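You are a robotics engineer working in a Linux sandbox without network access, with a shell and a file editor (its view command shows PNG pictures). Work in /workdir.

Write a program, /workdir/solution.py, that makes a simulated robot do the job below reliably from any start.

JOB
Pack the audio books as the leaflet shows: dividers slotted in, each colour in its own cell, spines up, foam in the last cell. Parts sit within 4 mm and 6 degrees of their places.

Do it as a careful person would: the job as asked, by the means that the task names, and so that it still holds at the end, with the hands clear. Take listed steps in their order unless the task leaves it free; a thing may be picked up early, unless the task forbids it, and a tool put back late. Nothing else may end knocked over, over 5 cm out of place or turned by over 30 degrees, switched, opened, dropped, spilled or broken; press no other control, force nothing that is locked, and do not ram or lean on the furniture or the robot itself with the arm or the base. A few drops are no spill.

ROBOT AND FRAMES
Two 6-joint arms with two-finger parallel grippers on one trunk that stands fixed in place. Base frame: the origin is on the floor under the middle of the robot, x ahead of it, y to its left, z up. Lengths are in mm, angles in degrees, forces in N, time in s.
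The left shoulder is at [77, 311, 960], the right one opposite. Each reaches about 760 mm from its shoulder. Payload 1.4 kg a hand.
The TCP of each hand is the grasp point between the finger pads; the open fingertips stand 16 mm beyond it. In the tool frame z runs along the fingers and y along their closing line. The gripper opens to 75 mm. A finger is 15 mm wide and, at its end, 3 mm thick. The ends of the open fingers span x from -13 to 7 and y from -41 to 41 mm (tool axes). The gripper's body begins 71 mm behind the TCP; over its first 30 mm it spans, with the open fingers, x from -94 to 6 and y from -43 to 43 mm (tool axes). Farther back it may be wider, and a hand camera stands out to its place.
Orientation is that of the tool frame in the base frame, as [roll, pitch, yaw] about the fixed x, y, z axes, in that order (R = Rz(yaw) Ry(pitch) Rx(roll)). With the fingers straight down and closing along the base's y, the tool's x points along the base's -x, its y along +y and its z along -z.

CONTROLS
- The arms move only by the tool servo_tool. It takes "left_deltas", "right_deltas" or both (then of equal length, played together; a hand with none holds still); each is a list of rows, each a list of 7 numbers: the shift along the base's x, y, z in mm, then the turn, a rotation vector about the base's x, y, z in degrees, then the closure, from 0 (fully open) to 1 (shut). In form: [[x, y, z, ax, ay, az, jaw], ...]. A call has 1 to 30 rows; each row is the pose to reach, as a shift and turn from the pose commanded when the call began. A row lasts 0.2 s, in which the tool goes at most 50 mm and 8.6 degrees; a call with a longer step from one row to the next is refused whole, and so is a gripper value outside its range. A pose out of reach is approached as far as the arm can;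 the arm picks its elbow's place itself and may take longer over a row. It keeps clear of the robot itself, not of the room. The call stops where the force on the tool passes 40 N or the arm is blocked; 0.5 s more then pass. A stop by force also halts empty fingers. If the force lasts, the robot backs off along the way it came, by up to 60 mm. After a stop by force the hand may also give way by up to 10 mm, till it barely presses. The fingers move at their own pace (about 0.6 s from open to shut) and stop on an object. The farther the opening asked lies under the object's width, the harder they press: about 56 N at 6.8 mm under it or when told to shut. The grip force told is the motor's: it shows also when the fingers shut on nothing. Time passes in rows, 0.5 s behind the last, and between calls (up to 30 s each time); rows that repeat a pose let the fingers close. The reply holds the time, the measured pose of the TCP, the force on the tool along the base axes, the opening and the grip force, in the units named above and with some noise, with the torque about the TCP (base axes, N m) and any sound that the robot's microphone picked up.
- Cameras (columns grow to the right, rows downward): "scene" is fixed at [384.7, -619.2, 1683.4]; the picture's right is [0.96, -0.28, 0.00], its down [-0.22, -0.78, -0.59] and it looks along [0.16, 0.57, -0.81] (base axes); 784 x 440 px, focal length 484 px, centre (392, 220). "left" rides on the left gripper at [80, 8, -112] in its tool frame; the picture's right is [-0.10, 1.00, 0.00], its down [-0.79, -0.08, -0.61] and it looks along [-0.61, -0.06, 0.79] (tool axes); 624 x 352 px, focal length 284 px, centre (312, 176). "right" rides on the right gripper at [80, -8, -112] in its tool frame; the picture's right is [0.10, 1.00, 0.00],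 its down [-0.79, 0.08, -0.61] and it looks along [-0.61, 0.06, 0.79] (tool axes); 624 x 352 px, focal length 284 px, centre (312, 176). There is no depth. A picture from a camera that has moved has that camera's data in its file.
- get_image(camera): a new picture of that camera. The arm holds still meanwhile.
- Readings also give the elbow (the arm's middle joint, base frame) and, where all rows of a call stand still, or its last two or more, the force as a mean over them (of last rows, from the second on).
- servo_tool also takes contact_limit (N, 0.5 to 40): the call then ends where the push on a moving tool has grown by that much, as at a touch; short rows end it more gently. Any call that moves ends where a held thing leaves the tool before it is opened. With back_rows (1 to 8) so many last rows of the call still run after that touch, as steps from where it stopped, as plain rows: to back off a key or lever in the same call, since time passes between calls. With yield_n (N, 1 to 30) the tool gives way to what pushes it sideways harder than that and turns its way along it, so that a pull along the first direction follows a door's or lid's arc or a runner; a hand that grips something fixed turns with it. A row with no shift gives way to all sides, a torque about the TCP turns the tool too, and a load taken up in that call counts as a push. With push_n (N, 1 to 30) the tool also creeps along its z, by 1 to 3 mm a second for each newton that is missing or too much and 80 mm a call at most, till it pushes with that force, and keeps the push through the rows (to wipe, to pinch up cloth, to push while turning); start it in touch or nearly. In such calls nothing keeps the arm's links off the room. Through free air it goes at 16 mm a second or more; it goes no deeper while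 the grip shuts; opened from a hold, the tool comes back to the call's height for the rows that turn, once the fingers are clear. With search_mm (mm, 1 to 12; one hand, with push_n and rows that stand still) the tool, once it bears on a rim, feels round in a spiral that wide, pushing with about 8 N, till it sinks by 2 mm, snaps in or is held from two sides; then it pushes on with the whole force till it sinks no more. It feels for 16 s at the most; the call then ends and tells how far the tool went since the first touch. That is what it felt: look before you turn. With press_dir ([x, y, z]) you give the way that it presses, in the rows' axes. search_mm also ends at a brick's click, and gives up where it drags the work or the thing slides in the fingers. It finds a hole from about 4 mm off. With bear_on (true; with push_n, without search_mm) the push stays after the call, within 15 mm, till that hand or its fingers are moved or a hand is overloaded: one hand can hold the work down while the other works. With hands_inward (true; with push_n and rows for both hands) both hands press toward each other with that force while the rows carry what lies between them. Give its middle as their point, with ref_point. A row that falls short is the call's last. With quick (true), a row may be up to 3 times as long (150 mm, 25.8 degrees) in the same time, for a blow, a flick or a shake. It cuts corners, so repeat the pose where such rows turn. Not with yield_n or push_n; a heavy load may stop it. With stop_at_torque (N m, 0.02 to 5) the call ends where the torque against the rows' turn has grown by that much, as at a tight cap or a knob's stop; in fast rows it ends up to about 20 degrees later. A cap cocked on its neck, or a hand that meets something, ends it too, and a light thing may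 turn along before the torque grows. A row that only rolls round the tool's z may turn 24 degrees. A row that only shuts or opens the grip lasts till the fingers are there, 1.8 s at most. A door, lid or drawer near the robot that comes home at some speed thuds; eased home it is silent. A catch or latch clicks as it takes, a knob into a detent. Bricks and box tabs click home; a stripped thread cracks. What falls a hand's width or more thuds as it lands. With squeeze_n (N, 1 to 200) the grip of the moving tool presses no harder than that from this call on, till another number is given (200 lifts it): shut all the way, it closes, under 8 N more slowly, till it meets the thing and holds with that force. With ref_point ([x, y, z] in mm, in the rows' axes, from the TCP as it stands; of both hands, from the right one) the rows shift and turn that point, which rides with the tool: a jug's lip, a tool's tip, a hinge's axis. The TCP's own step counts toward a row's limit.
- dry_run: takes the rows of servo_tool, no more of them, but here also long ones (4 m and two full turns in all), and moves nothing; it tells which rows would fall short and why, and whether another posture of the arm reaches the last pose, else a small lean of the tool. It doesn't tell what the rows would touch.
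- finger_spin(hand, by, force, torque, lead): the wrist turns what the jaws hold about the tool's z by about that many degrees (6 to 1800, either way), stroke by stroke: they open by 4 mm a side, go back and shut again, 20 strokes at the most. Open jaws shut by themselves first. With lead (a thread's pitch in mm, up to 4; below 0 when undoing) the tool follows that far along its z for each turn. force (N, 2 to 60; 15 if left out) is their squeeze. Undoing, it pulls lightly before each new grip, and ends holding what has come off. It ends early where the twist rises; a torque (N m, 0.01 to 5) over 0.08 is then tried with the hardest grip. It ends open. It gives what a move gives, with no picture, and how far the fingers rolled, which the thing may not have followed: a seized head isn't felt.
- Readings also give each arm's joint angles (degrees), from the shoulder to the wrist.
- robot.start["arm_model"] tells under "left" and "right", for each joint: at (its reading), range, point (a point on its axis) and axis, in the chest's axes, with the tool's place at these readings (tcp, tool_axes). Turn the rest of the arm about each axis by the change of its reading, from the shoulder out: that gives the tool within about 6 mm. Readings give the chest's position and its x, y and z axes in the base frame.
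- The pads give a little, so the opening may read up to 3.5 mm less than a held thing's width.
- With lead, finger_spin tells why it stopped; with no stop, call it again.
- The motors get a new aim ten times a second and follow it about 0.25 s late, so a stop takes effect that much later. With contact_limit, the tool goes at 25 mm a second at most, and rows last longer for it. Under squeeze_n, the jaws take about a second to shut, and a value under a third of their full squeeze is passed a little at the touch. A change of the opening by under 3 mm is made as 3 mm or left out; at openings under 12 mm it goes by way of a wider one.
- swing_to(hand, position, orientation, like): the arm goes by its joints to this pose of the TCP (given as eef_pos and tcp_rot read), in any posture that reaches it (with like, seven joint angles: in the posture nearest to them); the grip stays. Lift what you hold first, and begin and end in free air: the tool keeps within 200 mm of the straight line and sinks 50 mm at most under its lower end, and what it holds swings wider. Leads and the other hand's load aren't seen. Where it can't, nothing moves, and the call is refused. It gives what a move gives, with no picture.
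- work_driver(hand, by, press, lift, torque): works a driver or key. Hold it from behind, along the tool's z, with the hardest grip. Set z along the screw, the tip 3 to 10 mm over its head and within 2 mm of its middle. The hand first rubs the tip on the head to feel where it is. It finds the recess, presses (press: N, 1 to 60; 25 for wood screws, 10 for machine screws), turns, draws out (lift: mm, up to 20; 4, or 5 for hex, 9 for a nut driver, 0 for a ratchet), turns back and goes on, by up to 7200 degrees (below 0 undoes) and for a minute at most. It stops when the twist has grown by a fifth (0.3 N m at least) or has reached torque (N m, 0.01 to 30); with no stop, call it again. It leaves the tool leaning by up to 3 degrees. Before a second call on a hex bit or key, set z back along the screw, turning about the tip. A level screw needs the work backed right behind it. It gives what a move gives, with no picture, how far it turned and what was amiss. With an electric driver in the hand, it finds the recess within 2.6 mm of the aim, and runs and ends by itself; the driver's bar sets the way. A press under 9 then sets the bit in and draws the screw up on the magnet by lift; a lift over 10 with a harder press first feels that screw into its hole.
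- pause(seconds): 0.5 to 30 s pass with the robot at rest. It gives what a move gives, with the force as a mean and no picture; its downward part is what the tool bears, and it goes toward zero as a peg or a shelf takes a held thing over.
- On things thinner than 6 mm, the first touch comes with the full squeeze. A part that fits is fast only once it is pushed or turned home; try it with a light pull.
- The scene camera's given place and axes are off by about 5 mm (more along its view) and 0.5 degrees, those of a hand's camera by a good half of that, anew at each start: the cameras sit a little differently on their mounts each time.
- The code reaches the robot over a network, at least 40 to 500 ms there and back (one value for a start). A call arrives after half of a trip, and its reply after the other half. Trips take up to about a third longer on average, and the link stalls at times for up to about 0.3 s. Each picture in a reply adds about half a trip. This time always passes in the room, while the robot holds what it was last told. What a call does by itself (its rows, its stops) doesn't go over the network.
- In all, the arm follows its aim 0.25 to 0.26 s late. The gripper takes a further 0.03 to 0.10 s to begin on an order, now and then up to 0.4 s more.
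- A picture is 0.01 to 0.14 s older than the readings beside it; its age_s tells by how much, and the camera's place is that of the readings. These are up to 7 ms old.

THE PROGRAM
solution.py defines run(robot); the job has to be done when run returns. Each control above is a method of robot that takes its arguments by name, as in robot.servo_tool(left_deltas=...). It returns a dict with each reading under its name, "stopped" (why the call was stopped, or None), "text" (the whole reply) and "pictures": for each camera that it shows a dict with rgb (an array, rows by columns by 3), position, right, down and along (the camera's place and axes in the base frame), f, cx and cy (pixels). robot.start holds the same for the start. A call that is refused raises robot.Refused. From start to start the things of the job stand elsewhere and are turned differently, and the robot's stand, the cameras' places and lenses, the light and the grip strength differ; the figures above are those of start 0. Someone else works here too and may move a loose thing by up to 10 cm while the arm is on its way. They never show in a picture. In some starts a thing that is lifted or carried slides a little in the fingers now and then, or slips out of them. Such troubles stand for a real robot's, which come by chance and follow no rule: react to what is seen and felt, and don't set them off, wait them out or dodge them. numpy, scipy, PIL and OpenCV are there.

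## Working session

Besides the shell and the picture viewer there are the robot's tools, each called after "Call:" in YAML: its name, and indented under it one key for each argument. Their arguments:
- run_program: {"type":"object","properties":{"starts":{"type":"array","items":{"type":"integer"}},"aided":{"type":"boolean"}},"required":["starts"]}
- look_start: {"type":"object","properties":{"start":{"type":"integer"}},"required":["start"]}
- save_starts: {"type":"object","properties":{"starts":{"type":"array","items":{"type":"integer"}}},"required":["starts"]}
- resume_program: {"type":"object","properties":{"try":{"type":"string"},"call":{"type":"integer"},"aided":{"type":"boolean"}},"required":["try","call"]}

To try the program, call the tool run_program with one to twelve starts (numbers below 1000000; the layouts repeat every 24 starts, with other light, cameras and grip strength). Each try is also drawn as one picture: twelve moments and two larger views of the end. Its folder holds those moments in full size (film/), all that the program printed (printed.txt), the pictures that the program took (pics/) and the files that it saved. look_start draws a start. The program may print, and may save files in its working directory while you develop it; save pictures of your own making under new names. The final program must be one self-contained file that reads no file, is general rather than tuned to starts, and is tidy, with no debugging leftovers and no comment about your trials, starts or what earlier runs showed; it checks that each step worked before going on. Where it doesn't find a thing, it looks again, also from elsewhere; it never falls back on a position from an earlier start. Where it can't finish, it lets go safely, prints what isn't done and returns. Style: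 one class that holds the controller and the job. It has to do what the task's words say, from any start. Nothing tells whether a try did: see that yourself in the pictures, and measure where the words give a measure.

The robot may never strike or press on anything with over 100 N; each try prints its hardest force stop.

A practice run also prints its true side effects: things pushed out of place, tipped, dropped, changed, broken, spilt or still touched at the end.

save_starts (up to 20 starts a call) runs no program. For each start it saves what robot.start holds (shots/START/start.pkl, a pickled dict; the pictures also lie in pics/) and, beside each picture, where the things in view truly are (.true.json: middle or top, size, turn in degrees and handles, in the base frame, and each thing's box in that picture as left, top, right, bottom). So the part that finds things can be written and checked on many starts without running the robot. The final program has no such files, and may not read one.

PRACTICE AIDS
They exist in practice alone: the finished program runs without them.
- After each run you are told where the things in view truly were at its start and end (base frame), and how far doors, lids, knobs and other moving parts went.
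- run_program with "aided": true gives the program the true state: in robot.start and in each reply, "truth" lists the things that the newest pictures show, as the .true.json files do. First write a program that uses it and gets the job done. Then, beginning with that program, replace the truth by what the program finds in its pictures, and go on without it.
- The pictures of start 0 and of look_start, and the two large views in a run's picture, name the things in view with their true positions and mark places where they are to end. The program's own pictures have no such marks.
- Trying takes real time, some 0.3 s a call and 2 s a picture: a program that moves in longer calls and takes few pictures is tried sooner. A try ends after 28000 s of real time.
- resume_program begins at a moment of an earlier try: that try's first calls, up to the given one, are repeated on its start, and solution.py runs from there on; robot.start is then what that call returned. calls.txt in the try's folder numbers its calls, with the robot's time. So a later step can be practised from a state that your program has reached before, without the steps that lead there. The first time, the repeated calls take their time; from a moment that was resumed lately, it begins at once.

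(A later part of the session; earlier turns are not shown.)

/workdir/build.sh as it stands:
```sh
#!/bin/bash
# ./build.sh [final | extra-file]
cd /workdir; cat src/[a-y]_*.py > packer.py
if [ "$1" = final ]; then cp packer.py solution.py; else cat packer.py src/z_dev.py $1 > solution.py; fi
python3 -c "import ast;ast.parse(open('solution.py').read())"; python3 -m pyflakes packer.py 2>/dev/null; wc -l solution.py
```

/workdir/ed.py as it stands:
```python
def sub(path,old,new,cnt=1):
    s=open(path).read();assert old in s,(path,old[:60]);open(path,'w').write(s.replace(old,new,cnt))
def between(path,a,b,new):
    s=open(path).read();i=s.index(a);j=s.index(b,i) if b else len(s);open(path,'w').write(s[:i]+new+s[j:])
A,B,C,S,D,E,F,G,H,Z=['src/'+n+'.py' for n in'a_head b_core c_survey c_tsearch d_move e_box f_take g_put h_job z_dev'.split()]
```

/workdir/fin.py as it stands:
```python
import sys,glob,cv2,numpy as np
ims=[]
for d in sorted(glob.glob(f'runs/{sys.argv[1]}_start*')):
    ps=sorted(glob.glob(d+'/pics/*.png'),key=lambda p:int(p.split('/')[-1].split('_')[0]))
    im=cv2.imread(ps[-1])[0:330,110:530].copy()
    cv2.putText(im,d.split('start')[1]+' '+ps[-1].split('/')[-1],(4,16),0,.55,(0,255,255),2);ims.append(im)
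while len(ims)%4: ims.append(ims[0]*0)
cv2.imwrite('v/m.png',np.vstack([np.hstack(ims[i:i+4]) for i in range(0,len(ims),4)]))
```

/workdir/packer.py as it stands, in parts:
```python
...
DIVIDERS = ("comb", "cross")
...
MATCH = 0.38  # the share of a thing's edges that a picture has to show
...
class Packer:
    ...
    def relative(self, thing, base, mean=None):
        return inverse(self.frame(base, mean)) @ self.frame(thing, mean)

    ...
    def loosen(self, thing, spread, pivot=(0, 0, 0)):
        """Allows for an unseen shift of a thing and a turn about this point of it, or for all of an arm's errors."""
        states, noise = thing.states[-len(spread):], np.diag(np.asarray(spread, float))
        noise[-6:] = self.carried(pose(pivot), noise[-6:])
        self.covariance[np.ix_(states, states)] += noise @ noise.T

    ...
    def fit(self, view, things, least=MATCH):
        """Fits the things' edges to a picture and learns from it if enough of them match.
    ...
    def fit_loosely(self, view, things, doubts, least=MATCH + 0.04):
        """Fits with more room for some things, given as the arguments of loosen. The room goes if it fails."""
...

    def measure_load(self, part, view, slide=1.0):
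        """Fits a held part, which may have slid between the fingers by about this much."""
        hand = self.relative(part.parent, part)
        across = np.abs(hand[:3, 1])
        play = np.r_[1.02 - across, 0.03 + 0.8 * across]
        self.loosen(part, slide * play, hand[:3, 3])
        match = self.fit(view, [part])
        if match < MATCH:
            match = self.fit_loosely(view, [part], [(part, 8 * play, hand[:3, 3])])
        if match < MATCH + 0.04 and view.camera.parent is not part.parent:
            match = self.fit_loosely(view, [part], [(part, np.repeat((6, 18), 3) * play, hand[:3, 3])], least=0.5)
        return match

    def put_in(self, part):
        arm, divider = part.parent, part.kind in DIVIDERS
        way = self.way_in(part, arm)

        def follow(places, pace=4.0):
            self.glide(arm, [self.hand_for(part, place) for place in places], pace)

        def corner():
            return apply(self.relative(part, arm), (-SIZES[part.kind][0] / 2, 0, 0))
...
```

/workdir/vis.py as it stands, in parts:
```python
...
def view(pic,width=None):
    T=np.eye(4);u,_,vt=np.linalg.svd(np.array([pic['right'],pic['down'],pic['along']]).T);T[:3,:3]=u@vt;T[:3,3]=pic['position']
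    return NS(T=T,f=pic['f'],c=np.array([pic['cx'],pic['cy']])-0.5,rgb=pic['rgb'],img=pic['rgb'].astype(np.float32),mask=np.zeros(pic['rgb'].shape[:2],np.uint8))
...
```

View /workdir/v/m.png

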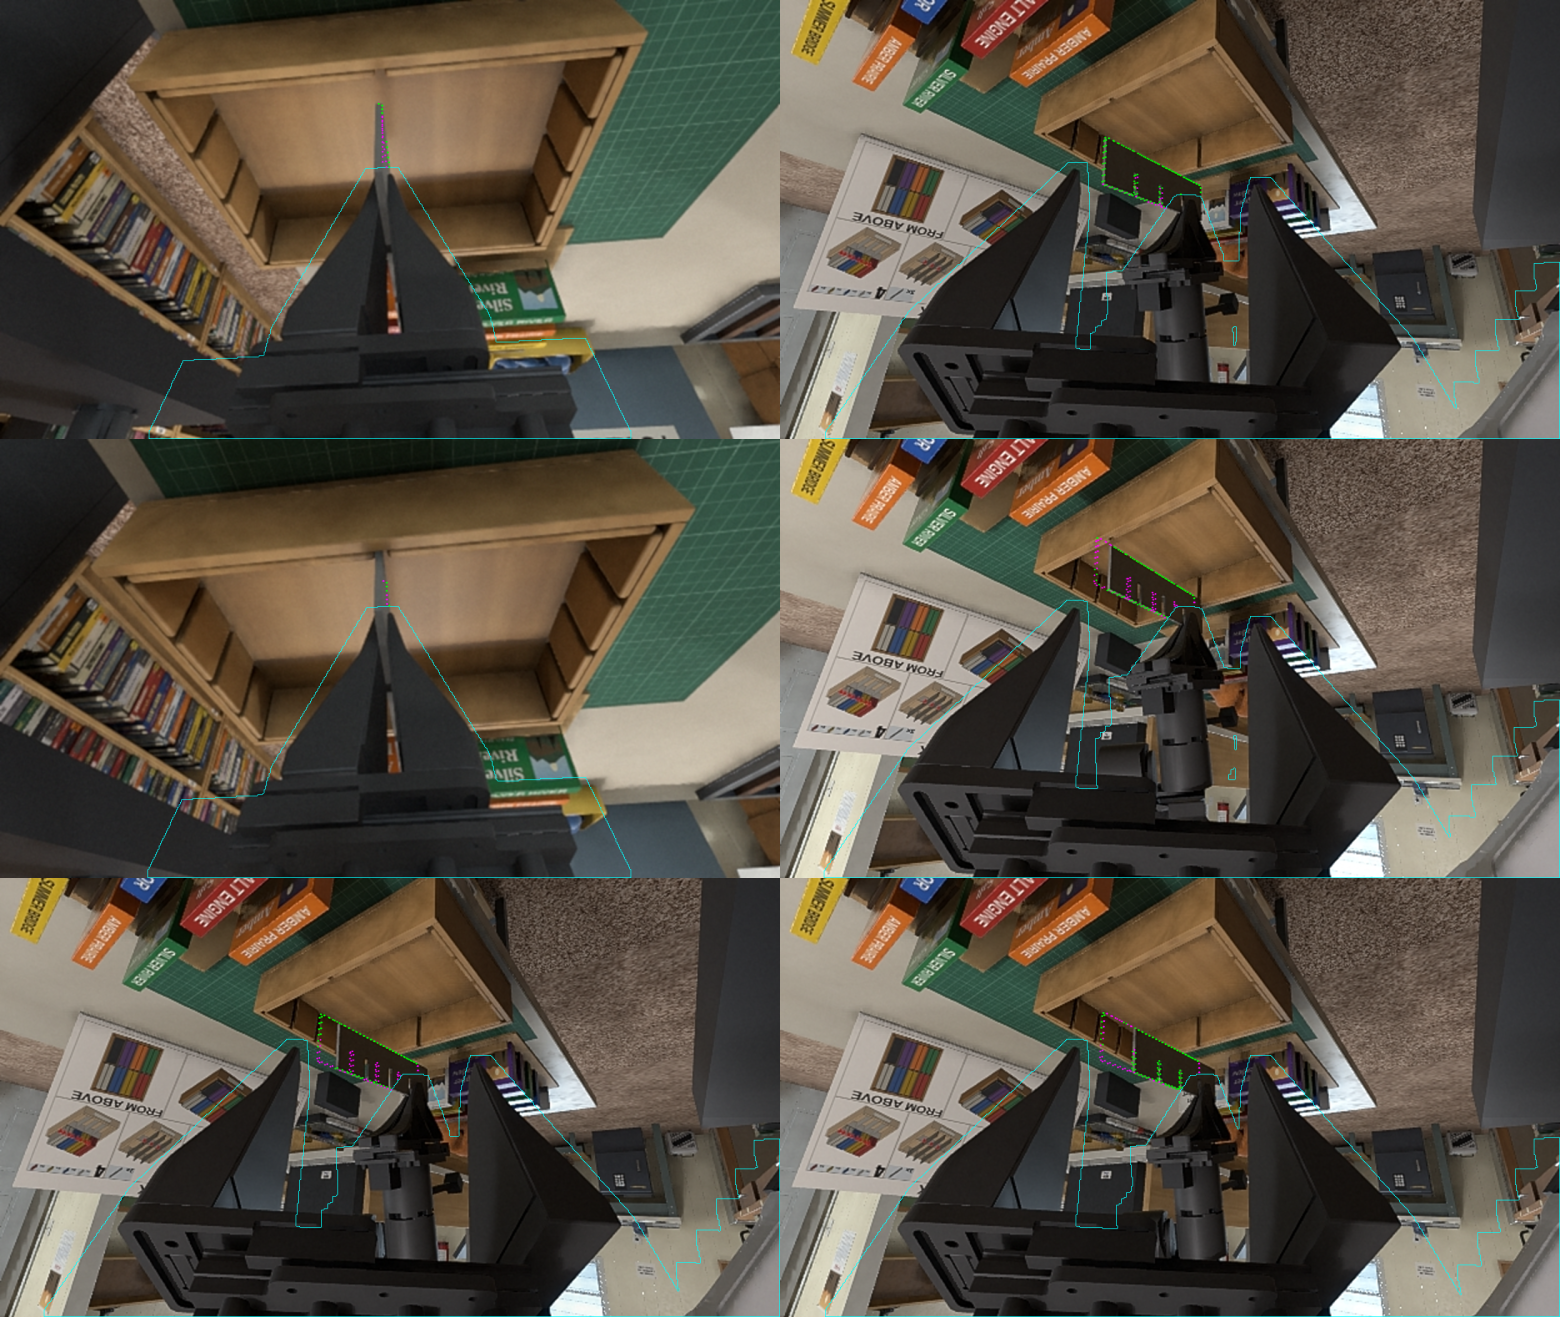

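```bash
cd /workdir && cat > t61.py <<'E'
import re,glob,sys
tot=0
for d in sorted(glob.glob('runs/0[345]*_start*/log.txt')):
    if int(d[5:8])<38: continue
    L=open(d).read().split('\n');arm=None;last=None
    for i,l in enumerate(L):
        m=re.match(r'GRIP (.*) (left|right) at',l) or re.match(r'HANDOVER (.*) (left|right) at',l)
        if m: arm=m[2];last=None
        m=re.match(r'\s+fit (\d+) view (\d+) (\w+) (comb|cross|cassette|foam)x1 m=(\S+)',l);p=re.match(r'\s+fit (\d+) view (\d+) (\w+) (comb|cross|cassette|foam)x1 m=(\S+)',L[i-1])
        if m and m[3]==arm and m[4] in('comb','cross'): tot+=1
        if m and p and m[2]==p[2] and m[3]==arm and m[4]==p[4] and float(p[5])<0.38 and m[4] in sys.argv[1:]:
            nxt=next((x for x in L[i:i+5] if x.startswith('   seen')),None)
            if nxt: print(d[5:17],m[1],m[4],p[5],m[5],'|',last,'->',nxt.split('in hand')[1],[x.split('m=')[1][:4] for x in L[i+1:i+4] if 'x1 m=' in x and m[4] in x])
        if l.startswith('   seen'): last=l.split('in hand')[1].split('#')[0]
print(tot)
E
python3 t61.py comb cross | cut -c1-190; python3 t61.py cassette foam | cut -c1-190 | tail -30
```

```text
038_start367 53 comb 0.33 0.40 |  [-62.5  -0.5  45.4  -0.2 172.3   0.4]  ->  [-62.2  -0.4  45.   -0.3 172.7   0.4] #60 ['0.81']
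038_start367 75 cross 0.36 0.33 | None ->  [-69.4   0.   52.6   0.  168.    0.1] #80 ['0.71']
038_start367 80 cross 0.37 0.43 |  [-69.4   0.   52.6   0.  168.    0.1]  ->  [-65.   -0.9  53.6  -0.2 168.6   1.5] #87 ['0.67']
038_start367 85 cross 0.33 0.69 |  [-65.   -0.9  53.6  -0.2 168.6   1.5]  ->  [-68.5  -1.5  54.9  -0.6 168.8   2.6] #90 ['0.78']
039_start403 77 cross 0.00 0.00 | None ->  [-68.8  -0.2  46.9   0.  172.    0.4] #93 ['0.71']
040_start422 73 cross 0.30 0.58 | None ->  [-55.3  -1.1  43.9  -0.5 172.4   0.7] #80 ['0.51']
040_start429 49 comb 0.00 0.00 | None ->  [-65.1   0.2  42.9   0.  172.3  -0.3] #55 ['0.74']
042_start439 129 cross 0.00 0.74 | None ->  [-70.    0.2  44.8   0.1 172.2  -0.1] #140 ['0.74']
043_start448 53 comb 0.31 0.43 |  [-63.6  -0.3  47.9   0.  172.2   0.7]  ->  [-64.3  -0.7  47.9  -0.6 173.1   0.8] #60 ['0.67']
043_start448 74 cross 0.00 0.49 | None ->  [-70.1  -0.4  47.3  -0.1 171.6   0.5] #81 ['0.61']
043_start449 134 cross 0.00 0.76 |  [-68.9   1.1  45.7   0.2 174.1  -1.6]  ->  [-68.7   1.1  46.4   0.3 173.7  -2. ] #140 ['0.55']
045_start482 53 comb 0.37 0.37 |  [-63.3  -0.1  45.3  -0.1 172.2   0.2]  ->  [-63.8  -0.1  45.   -0.1 172.5   0.1] #60 ['0.63']
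045_start482 88 cross 0.29 0.37 | None ->  [-67.5  -0.1  45.2   0.  172.5   0.4] #106 []
045_start483 119 cross 0.00 0.00 | None ->  [-68.1   0.1  46.6  -0.  172.4  -0.3] #133 []
045_start489 77 cross 0.31 0.49 |  [-67.5  -0.2  46.3   0.1 172.1   0.4]  ->  [-67.   -0.3  49.5   0.2 167.5  -0. ] #82 []
045_start491 49 comb 0.00 0.00 | None ->  [-62.    0.1  43.7   0.  172.   -0.3] #57 ['0.57']
045_start491 132 cross 0.34 0.50 |  [-70.5   0.   46.    0.1 172.3  -0.2]  ->  [-71.1   0.1  44.    0.1 170.4  -0.2] #148 []
047_start499 162 cross 0.00 0.61 | None ->  [-67.    1.   55.    0.5 177.2  -1.1] #164 []
047_start499 258 cross 0.00 0.63 | None ->  [-64.9   1.2  55.5   0.6 175.8  -1.1] #258 []
049_start523 116 cross 0.00 0.00 | None ->  [-67.3  -0.   46.7  -0.1 168.4  -0. ] #106 []
049_start523 121 cross 0.00 0.00 |  [-67.3  -0.   46.7  -0.1 168.4  -0. ]  ->  [-67.1  -0.2  46.3  -0.2 168.3   0.2] #111 []
050_start536 91 comb 0.20 0.54 |  [-63.9  -0.3  45.6  -0.4 172.7  -0.1]  ->  [-62.4  -0.   46.    0.2 172.4   0. ] #63 ['0.68']
050_start536 108 cross 0.00 0.00 | None ->  [-69.8  -0.1  45.7   0.  172.5   0.2] #80 []
054_start538 130 cross 0.33 0.61 | None ->  [-68.2  -0.2  39.3   0.  170.3   0.4] #100 []
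054_start538 157 cross 0.37 0.65 | None ->  [-66.5   0.   37.8   0.2 170.9   0.7] #126 []
054_start543 83 comb 0.33 0.29 |  [-65.2  -0.3  47.7  -0.3 171.7   0.1]  ->  [-64.2  -0.4  47.7  -0.3 172.2   0.3] #64 ['0.56']
056_start553 87 comb 0.36 0.43 |  [-61.4  -0.2  45.6  -0.1 171.7   0.1]  ->  [-78.3  -0.2  45.7  -0.2 171.9  -0. ] #55 ['0.47']
056_start557 137 cross 0.00 0.56 | None ->  [-65.3   1.1  58.    0.6 176.6  -1.2] #115 []
056_start557 146 cross 0.00 0.00 |  [-65.3   1.1  58.    0.6 176.6  -1.2]  ->  [-68.8   0.   49.2  -0.  172.7  -0.2] #127 []
056_start557 171 cross 0.00 0.00 | None ->  [-67.2   0.   49.    0.  172.4  -0.1] #152 []
3550
054_start551 536 foam 0.35 0.42 |  [ -5.4  -0.   69.   -0.1 175.8   0. ]  ->  [ -5.6  -0.1  69.1  -0.1 176.    0. ] #549 ['0.63']
055_start544 358 cassette 0.31 0.52 |  [-16.7  -0.1  73.5  -0.2 155.4   0.5]  ->  [-16.9  -0.2  71.3  -0.3 153.7   0.8] #375 ['0.42']
055_start544 531 cassette 0.29 0.55 |  [ -2.4  -0.1  71.8   0.3 174.8   0. ]  ->  [ -1.5  -0.2  62.2   0.4 175.3   0.3] #546 ['0.52']
055_start544 551 cassette 0.31 0.55 |  [ -1.1  -0.1  72.6   0.1 174.   -0.1]  ->  [ -0.2  -0.1  73.3   0.5 174.3   0. ] #567 ['0.66']
055_start544 556 cassette 0.36 0.48 |  [ -0.2  -0.1  73.3   0.5 174.3   0. ]  ->  [  0.3  -0.1  73.    0.5 174.9  -0.4] #570 ['0.64']
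055_start547 388 cassette 0.35 0.48 |  [ -0.   -0.1  67.5   0.1 174.7   0.3]  ->  [  0.1  -0.3  68.8  -0.1 174.9   0.3] #388 ['0.63']
056_start552 501 foam 0.36 0.45 |  [-33.    1.1  63.2   0.1 144.7  -1. ]  ->  [-32.1   1.4  69.9  -1.1 146.   -0.7] #515 ['0.39', '0.54']
056_start552 507 foam 0.26 0.47 |  [-32.1   1.4  69.9  -1.1 146.   -0.7]  ->  [-33.4   1.6  71.3  -0.  146.8  -1.4] #518 ['0.26', '0.66']
056_start552 513 foam 0.22 0.46 |  [-33.4   1.6  71.3  -0.  146.8  -1.4]  ->  [-33.3   1.7  72.5  -0.1 147.2  -1.2] #521 ['0.37', '0.59']
056_start553 437 cassette 0.00 0.00 | None ->  [ -1.6  -0.   75.8  -0.  166.3  -0.1] #497 ['0.70']
056_start554 512 foam 0.32 0.45 |  [  2.3   0.   65.9  -0.5 175.2  -0.3]  ->  [  2.4   0.1  68.7  -1.5 174.9  -0.4] #530 ['0.41', '0.56']
056_start554 522 foam 0.26 0.37 |  [  2.3   0.1  69.   -1.8 174.1  -0.7]  ->  [  2.1   0.   69.5  -1.7 175.   -0.6] #536 ['0.61']
056_start558 490 foam 0.26 0.47 | None ->  [ -0.5  -0.2  62.2   0.1 176.5   0.1] #517 ['0.24', '0.44']
056_start558 496 foam 0.27 0.85 |  [ -0.5  -0.2  62.2   0.1 176.5   0.1]  ->  [ -1.   -0.3  65.2   0.4 174.6   0. ] #522 ['0.19', '0.61']
056_start558 502 foam 0.36 0.71 |  [ -1.   -0.3  65.2   0.4 174.6   0. ]  ->  [ -1.4  -0.6  65.2  -0.1 169.7  -0.2] #525 ['0.49']
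056_start558 507 foam 0.25 0.64 |  [ -1.4  -0.6  65.2  -0.1 169.7  -0.2]  ->  [ -3.9  -0.7  71.8  -0.3 170.4  -0.2] #528 ['0.43']
056_start559 502 foam 0.34 0.39 | None ->  [ -0.4  -0.   69.6  -0.1 174.8   0. ] #561 ['0.46']
056_start559 516 foam 0.34 0.62 |  [ -0.1  -0.4  70.2  -0.3 174.8   0.9]  ->  [ -1.9  -0.1  66.1   0.1 174.1   0.8] #571 ['0.44']
056_start560 326 cassette 0.36 0.82 |  [-18.3   0.3  70.3   0.2 155.7  -0.4]  ->  [-18.7  -0.   68.5  -0.3 158.8  -0.2] #322 ['0.52']
056_start560 511 foam 0.19 0.33 |  [-31.1  -0.2  58.6   0.1 151.1   0.6]  ->  [-29.3  -0.2  60.    0.1 150.2   0.5] #523 ['0.55']
056_start560 516 foam 0.25 0.35 |  [-29.3  -0.2  60.    0.1 150.2   0.5]  ->  [-29.6  -0.2  59.2   0.1 150.2   0.4] #526 ['0.70']
056_start560 521 foam 0.25 0.37 |  [-29.6  -0.2  59.2   0.1 150.2   0.4]  ->  [-29.8  -0.2  60.    0.  150.    0.3] #529 ['0.58']
056_start561 497 foam 0.31 0.33 | None ->  [-37.1  -0.   61.9  -0.1 141.9   0. ] #517 ['0.55']
056_start561 510 foam 0.28 0.45 |  [-37.   -0.1  58.5  -0.  143.2   0.1]  ->  [-37.4  -0.2  55.6   0.1 139.1   0.1] #529 ['0.63']
056_start562 662 foam 0.33 0.46 | None ->  [  0.7  -0.3  66.8  -0.4 174.5  -0.1] #796 ['0.17', '0.50']
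056_start562 668 foam 0.36 0.51 |  [  0.7  -0.3  66.8  -0.4 174.5  -0.1]  ->  [ -0.8  -0.1  69.9  -0.2 172.5  -0.2] #801 ['0.19', '0.53']
056_start562 678 foam 0.17 0.38 |  [ -1.1  -0.3  69.   -0.7 172.6  -0.3]  ->  [ -1.1  -0.3  68.1  -0.7 172.2  -0.3] #807 ['0.64']
056_start563 520 foam 0.31 0.45 |  [  1.1   1.   58.2   0.  176.   -1.7]  ->  [  1.2   0.9  58.7  -0.9 176.3  -1.2] #555 ['0.53']
056_start563 525 foam 0.32 0.64 |  [  1.2   0.9  58.7  -0.9 176.3  -1.2]  ->  [ -0.2   0.9  57.5  -0.6 175.1  -1.2] #558 ['0.21', '0.68']
3550
```

```bash
cd /workdir && grep -E "^(GRIP|Trying|SETDOWN|INSPECT|FINAL|HANDOVER)|seen" runs/056_start553/log.txt | sed -n '/GRIP blue/,$p' | cut -c1-135 | grep -B4 -A2 -E "^(Trying|SETDOWN)"
```

```text
   seen [-111.5   31.1    9.9] [-2.5 31.5 10.7] in hand [  2.1  -0.3  72.1   0.4 174.7   0.4] #441
INSPECT blue cassette m=0.61 [ 0.7  0.2  4.2 -0.2 -0.5 -0.3] True #445
GRIP blue cassette right at=[ 0.   0.  68.5] tilt=5 lean=0 roll=0 open=36 serves=True cost=5 #445
   seen [-107.4   10.8   94.6] [  0.4  11.8 110.3] in hand [  1.1  -0.2  87.3   0.2 175.5   0.4] #455
Trying again: the blue cassette has slid between the fingers
SETDOWN blue cassette [ 432.4 -345.6  745.7    0.     0.     0.1] #463
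GRIP blue cassette right at=[ 0.   0.  68.5] tilt=5 lean=0 roll=0 open=36 serves=True cost=5 #463
   seen [-110.     9.8  111.2] [ -2.1   9.7 126.8] in hand [ -0.6  -0.   68.7  -0.1 175.2   0. ] #473
--
INSPECT green cassette m=0.84 [-1.1  0.3 -0.2 -0.5  0.5  0.2] True #565
GRIP green cassette right at=[-12.    0.   69.4] tilt=18 lean=0 roll=0 open=36 serves=True cost=18 #565
   seen [  6.2 -66.1 109.1] [114.3 -65.4 122.7] in hand [-12.7   0.1  66.4   0.2 161.9   0.1] #576
   seen [ 11.1 -67.7  54.3] [119.2 -68.1  68.2] in hand [-11.4   0.   67.5   0.2 159.3   0.1] #584
Trying again: the green cassette caught on the rim
   seen [ 15.  -73.1  95.3] [121.9 -74.2 116.7] in hand [-11.2   0.   82.2  -0.1 162.8   0.3] #588
Trying again: the green cassette has slid between the fingers
SETDOWN green cassette [ 432.3 -345.7  745.7    0.     0.     0.1] #596
GRIP green cassette right at=[-5.   0.  69.1] tilt=12 lean=0 roll=0 open=36 serves=True cost=12 #596
   seen [  7.9 -70.1 115.2] [115.9 -69.6 129.5] in hand [ -1.8   0.3  68.1   0.  167.3   0.6] #606
--
GRIP purple cassette left at=[-5.   0.  69.1] tilt=12 lean=0 roll=0 open=36 serves=True cost=13 #671
   seen [  3.5  22.9 113.7] [111.9  23.  125. ] in hand [ -3.7   0.   72.8  -0.  165.9  -0. ] #681
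   seen [10.5 25.4 51.7] [118.2  24.4  68.5] in hand [ -6.2  -0.1  73.   -0.  166.3   0.1] #685
   seen [ 8.2 24.5 61.2] [117.   23.9  67. ] in hand [ -7.2  -0.   72.6  -0.1 166.9   0. ] #688
Trying again: the far end of the purple cassette doesn't go in
   seen [18.8 27.3 90.5] [124.1  27.7 118.4] in hand [ -3.4  -0.   91.2  -0.  174.   -0.2] #692
Trying again: the purple cassette has slid between the fingers
SETDOWN purple cassette [383.5 162.9 740.    0.    0.    0. ] #700
GRIP purple cassette left at=[-5.   0.  69.1] tilt=12 lean=0 roll=0 open=36 serves=True cost=18 #700
   seen [  5.4  25.5 110.4] [113.5  25.1 124.4] in hand [ -3.3  -0.1  69.3  -0.  167.7  -0. ] #710
--
   seen [ 0.9 12.9 33.4] [109.9  12.4  34.3] in hand [-12.4  -0.6  72.3  -0.  162.6   0.2] #748
   seen [ 2.8  9.8 30.6] [111.8   9.7  29.9] in hand [-12.2  -0.6  72.2  -0.1 162.3   0.2] #751
INSPECT purple cassette m=0.91 [ 0.1 -0.7 -0.1 -1.   0.4  0.1] True #755
GRIP foam left at=[-42.   -5.2  44.5] tilt=5 lean=44 roll=0 open=75 serves=False cost=244 #755
Trying again: the left hand doesn't get to its place
GRIP foam left at=[-5.   0.  67.1] tilt=12 lean=0 roll=0 open=53 serves=True cost=12 #792
   seen [ 11.3  60.3 113.3] [118.1  60.4 129.1] in hand [ -6.7  -0.1  63.9   0.  168.4   0.1] #802
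```

```bash
cd /workdir && PYTHONPATH=. python3 - <<'E'
from ed import *
between(G,'    def measure_load(self, part, view, slide=1.0):','    def put_in(self, part):','''    def measure_load(self, part, view, slide=1.0):
        """Fits a held part, which may have slid between the fingers by about this much.

        A hand sees its own divider edge-on, so only the other hand's camera can tell a larger slide.
        """
        hand, own = self.relative(part.parent, part), view.camera.parent is part.parent
        across = np.abs(hand[:3, 1])
        play = np.r_[1.02 - across, 0.03 + 0.8 * across]
        self.loosen(part, slide * play, hand[:3, 3])
        match = self.fit(view, [part])
        if match < MATCH and not (own and part.kind in DIVIDERS):
            match = self.fit_loosely(view, [part], [(part, 8 * play, hand[:3, 3])])
        if match < MATCH + 0.04 and not own:
            match = self.fit_loosely(view, [part], [(part, np.repeat((6, 18), 3) * play, hand[:3, 3])], least=0.5)
        return match

''')
E
./build.sh && python3 lint.py packer.py | tail -1; ls runs/056_start557 | grep -v "^fit\|^view\|^search"; grep -l "on the floor" runs/*/*.txt runs/*/*.json 2>/dev/null | head; for d in runs/0[45]*; do f=$d/log.txt; [ -f $f ] || f=$d/printed.txt; grep -H "Not packed" $f | cut -c1-120; done
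```

```text
2356 solution.py
long [] triple blank 0 double in class 0
calls.txt
film
film.png
log.txt
pics
printed.txt
solution.py
runs/046_start494/printed.txt:Not packed: purple cassette, purple cassette, white cassette, green cassette, yellow casse
runs/046_start496/printed.txt:Not packed: cross divider
runs/046_start499/printed.txt:Not packed: purple cassette, purple cassette, white cassette, green cassette, yellow casse
runs/055_start544/log.txt:Not packed: white cassette, foam
runs/056_start557/log.txt:Not packed: red cassette, foam
```

```bash
cd /workdir && sed -n 1,75p src/a_head.py; for d in runs/0[45]*; do f=$d/log.txt; [ -f $f ] && grep -H "left the tool" $f | sed -E 's/.*runs\/([0-9]+_start[0-9]+).*call ([0-9]+) [0-9.]+ stopped in row ([0-9]+) \((\w+).*\[\[(.*)\]\]/\1 \2 row\3 \4 \5/'; done | cut -c1-80 | tail -70
```

```text
"""Packs the audio book box as its leaflet shows.

The box is slid between the two racks, where both hands reach it. The comb and
the cross dividers are slotted in, the cassettes go into their cells by colour
and the foam block goes in last.

All things are modelled as sets of cuboids, whose edges are fitted to the
pictures. One Kalman filter holds the poses of the things together with the
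errors of the arms and cameras. Lengths are in mm, angles in degrees.
"""
import contextlib
import itertools

import cv2
import numpy as np
from scipy.optimize import linear_sum_assignment
from scipy.spatial import ConvexHull
from scipy.spatial.transform import Rotation

TABLE = 740.0
BOX_HALF = (124.2, 90.3)
RIM, FLOOR, WALL, LINER, GROOVE, PITCH = 57.0, 9.0, 5.8, 4.2, 5.0, 41.0
RACK_HALF = (135.0, 125.0)
BOARD = 6.0
PLINTH = (165.0, 858.0)  # the front and the top of the robot's body, with a margin
SIZES = {"cassette": (109.0, 17.0, 70.0), "foam": (108.0, 34.0, 68.0),
         "comb": (167.0, 3.0, 48.0), "cross": (235.0, 3.0, 48.0)}

# The leaflet's rows, from left to right as seen from the label.
BACK_ROW = ("red", "yellow", "blue", "white")
FRONT_ROW = ("green", "orange", "purple", "foam")
SHADES = {"red": (170, 35, 35), "yellow": (205, 170, 30), "blue": (35, 75, 170),
          "white": (200, 200, 195), "green": (30, 120, 60), "orange": (215, 105, 30),
          "purple": (95, 45, 145)}
# Shade, brightness against the picture's light parts, and the leeway of both, where not as for a coloured cassette.
LOOKS = {"box": ((170, 125, 75), -0.6, 0.2, 0.8), "foam": ((50, 52, 57), -1.3, 0.16, 0.5),
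         "comb": ((110, 109, 108), -0.6, 0.15, 0.9), "cross": ((110, 109, 108), -0.6, 0.15, 0.9),
         "white": (SHADES["white"], 0.1, 0.16, 0.5)}

DIVIDERS = ("comb", "cross")

# Where along a part the fingers take it, and the hand's tilt. More tilt reaches farther.
SPOTS = {"comb": ((-62, 8), (-62, 15), (-62, 25), (-62, 32)),
         "cross": ((-68, 8), (-68, 15), (-72, 22), (-78, 30), (-80, 38))}
SPOTS["cassette"] = SPOTS["foam"] = ((0, 5), (-5, 12), (-12, 18), (-20, 24), (-28, 29), (-34, 33),
                                     (-38, 38), (-40, 42))

OPENING = 75.0
MATCH = 0.38  # the share of a thing's edges that a picture has to show
BITE = 18.0  # how far the fingertips reach down a part
ELBOW = 28.0  # the least angle of the elbow; a stretched arm takes its own friction for a push on the hand
CRUISE = TABLE + 98  # the lowest point of a hand on the way
SLIDE = 18.0  # a load is carried this much higher, as it may slide down between the fingers
OVERRUN = 55.0  # how far a travelling hand goes on after its load has dropped
PRESS = 18.0  # how far a hand is aimed below a thing that it drags; the soft arm makes some newtons of that
CUBE = np.array(list(itertools.product((-1.0, 1.0), repeat=3)))
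STANDING = np.array([1, 1, 0.02, 0.005, 0.005, 0.3])  # how a thing on the table can shift


class Record:
    """A bundle of named values."""

    def __init__(self, **values):
        self.__dict__.update(values)


class Trouble(Exception):
    """A step that could not be done."""


class Postponed(Trouble):
    """A step that is not worth trying again before something else has been done."""


# ---------------------------------------------------------------- geometry
040_start424 230 row7 right 541.0, -227.1, 866.3
040_start425 218 row6 left 548.9, 303.6, 854.0
040_start428 364 row8 left 434.2, 357.9, 868.5
040_start428 379 row8 left 436.7, 357.0, 862.6
040_start431 374 row7 left 431.4, 351.5, 861.7
042_start432 334 row6 right 382.6, -284.1, 852.7
042_start436 181 row6 right 354.1, -158.1, 850.0
042_start438 176 row5 right 310.7, -198.4, 856.8
043_start446 390 row8 left 363.0, 304.6, 877.2
043_start446 405 row5 left 348.0, 308.3, 859.9
043_start447 264 row6 left 423.7, 407.7, 866.2
043_start448 167 row5 left 563.4, 399.8, 860.6
043_start448 389 row8 right 416.8, -228.8, 867.0
043_start448 508 row6 right 553.0, -191.0, 859.4
043_start452 149 row6 left 560.1, 396.9, 860.8
043_start452 445 row8 right 432.2, -110.3, 866.2
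043_start452 538 row7 left 432.9, 314.4, 858.1
043_start455 370 row7 left 433.1, 353.8, 856.5
044_start459 492 row6 left 420.9, 230.0, 854.6
044_start460 273 row2 left 302.9, -124.0, 916.6
044_start464 276 row15 right 324.2, -243.8, 932.1
044_start464 350 row9 right 327.9, -283.7, 871.8
044_start466 536 row2 left 706.4, 255.0, 786.2
044_start475 256 row8 left 379.2, 397.1, 866.3
045_start481 340 row7 right 430.3, -288.6, 859.3
045_start481 511 row11 left 421.2, 260.7, 898.6
045_start482 88 row11 left 426.2, 480.2, 870.5
045_start484 278 row8 left 372.4, 391.5, 868.0
045_start486 447 row7 left 331.6, 225.8, 863.3
045_start487 377 row7 left 431.8, 360.2, 856.9
045_start488 230 row8 right 450.2, -285.8, 867.9
045_start488 417 row8 right 330.5, -167.8, 866.9
045_start490 569 row1 left 704.6, 254.6, 787.1
049_start522 394 row9 right 514.8, -201.7, 864.0
049_start523 62 row8 left 385.0, 443.3, 847.7
runs/049_start525/log.txt:   !! call 290 616.2 heard: thud | stopped in row 4 (r
049_start526 245 row9 right 544.4, -285.4, 879.6
050_start531 419 row7 right 429.8, -161.6, 860.4
050_start534 269 row7 left 361.8, 126.8, 857.6
050_start534 361 row8 left 444.9, 264.3, 873.7
050_start538 486 row15 left 427.4, 274.4, 933.3
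050_start538 524 row8 left 430.8, 317.2, 864.6
053_start540 349 row7 left 328.8, 353.2, 866.8
053_start541 286 row12 right 434.2, -188.3, 909.2
053_start544 300 row6 right 412.9, -185.8, 857.1
053_start544 458 row7 right 430.8, -106.9, 858.4
053_start545 391 row6 right 550.8, -205.3, 854.5
053_start545 481 row6 left 414.0, 227.0, 855.8
053_start546 79 row5 left 391.7, 399.2, 905.5
053_start551 545 row1 left 696.3, 326.1, 800.0
054_start544 429 row9 left 488.4, 130.2, 888.2
054_start544 478 row8 left 450.5, -211.4, 914.8
055_start544 89 row15 left 427.9, 487.3, 917.9
055_start547 92 row13 left 376.4, 482.2, 890.2
056_start553 764 row5 left 751.0, 260.6, 796.8
056_start554 204 row7 left 548.1, 355.4, 858.8
056_start557 49 row14 left 434.9, 437.3, 906.1
056_start557 206 row13 right 395.5, -158.5, 906.9
056_start560 407 row7 right 332.3, -169.6, 866.9
056_start562 153 row15 left 548.2, 395.5, 924.5
056_start562 533 row7 left 431.4, 356.4, 862.7
056_start562 548 row6 left 428.4, 357.7, 850.5
056_start562 564 row7 left 428.0, 355.6, 854.9
```

```bash
cd /workdir && rm -rf src_v11 && cp -r src src_v11; for d in runs/0[0-3]* runs/04[0-5]*; do rm -f $d/fit*.pkl $d/view*.png; done; df -h /workdir | tail -1; python3 fin.py 056
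```

```text
/dev/vda        252G   34G   49G  41% /
```

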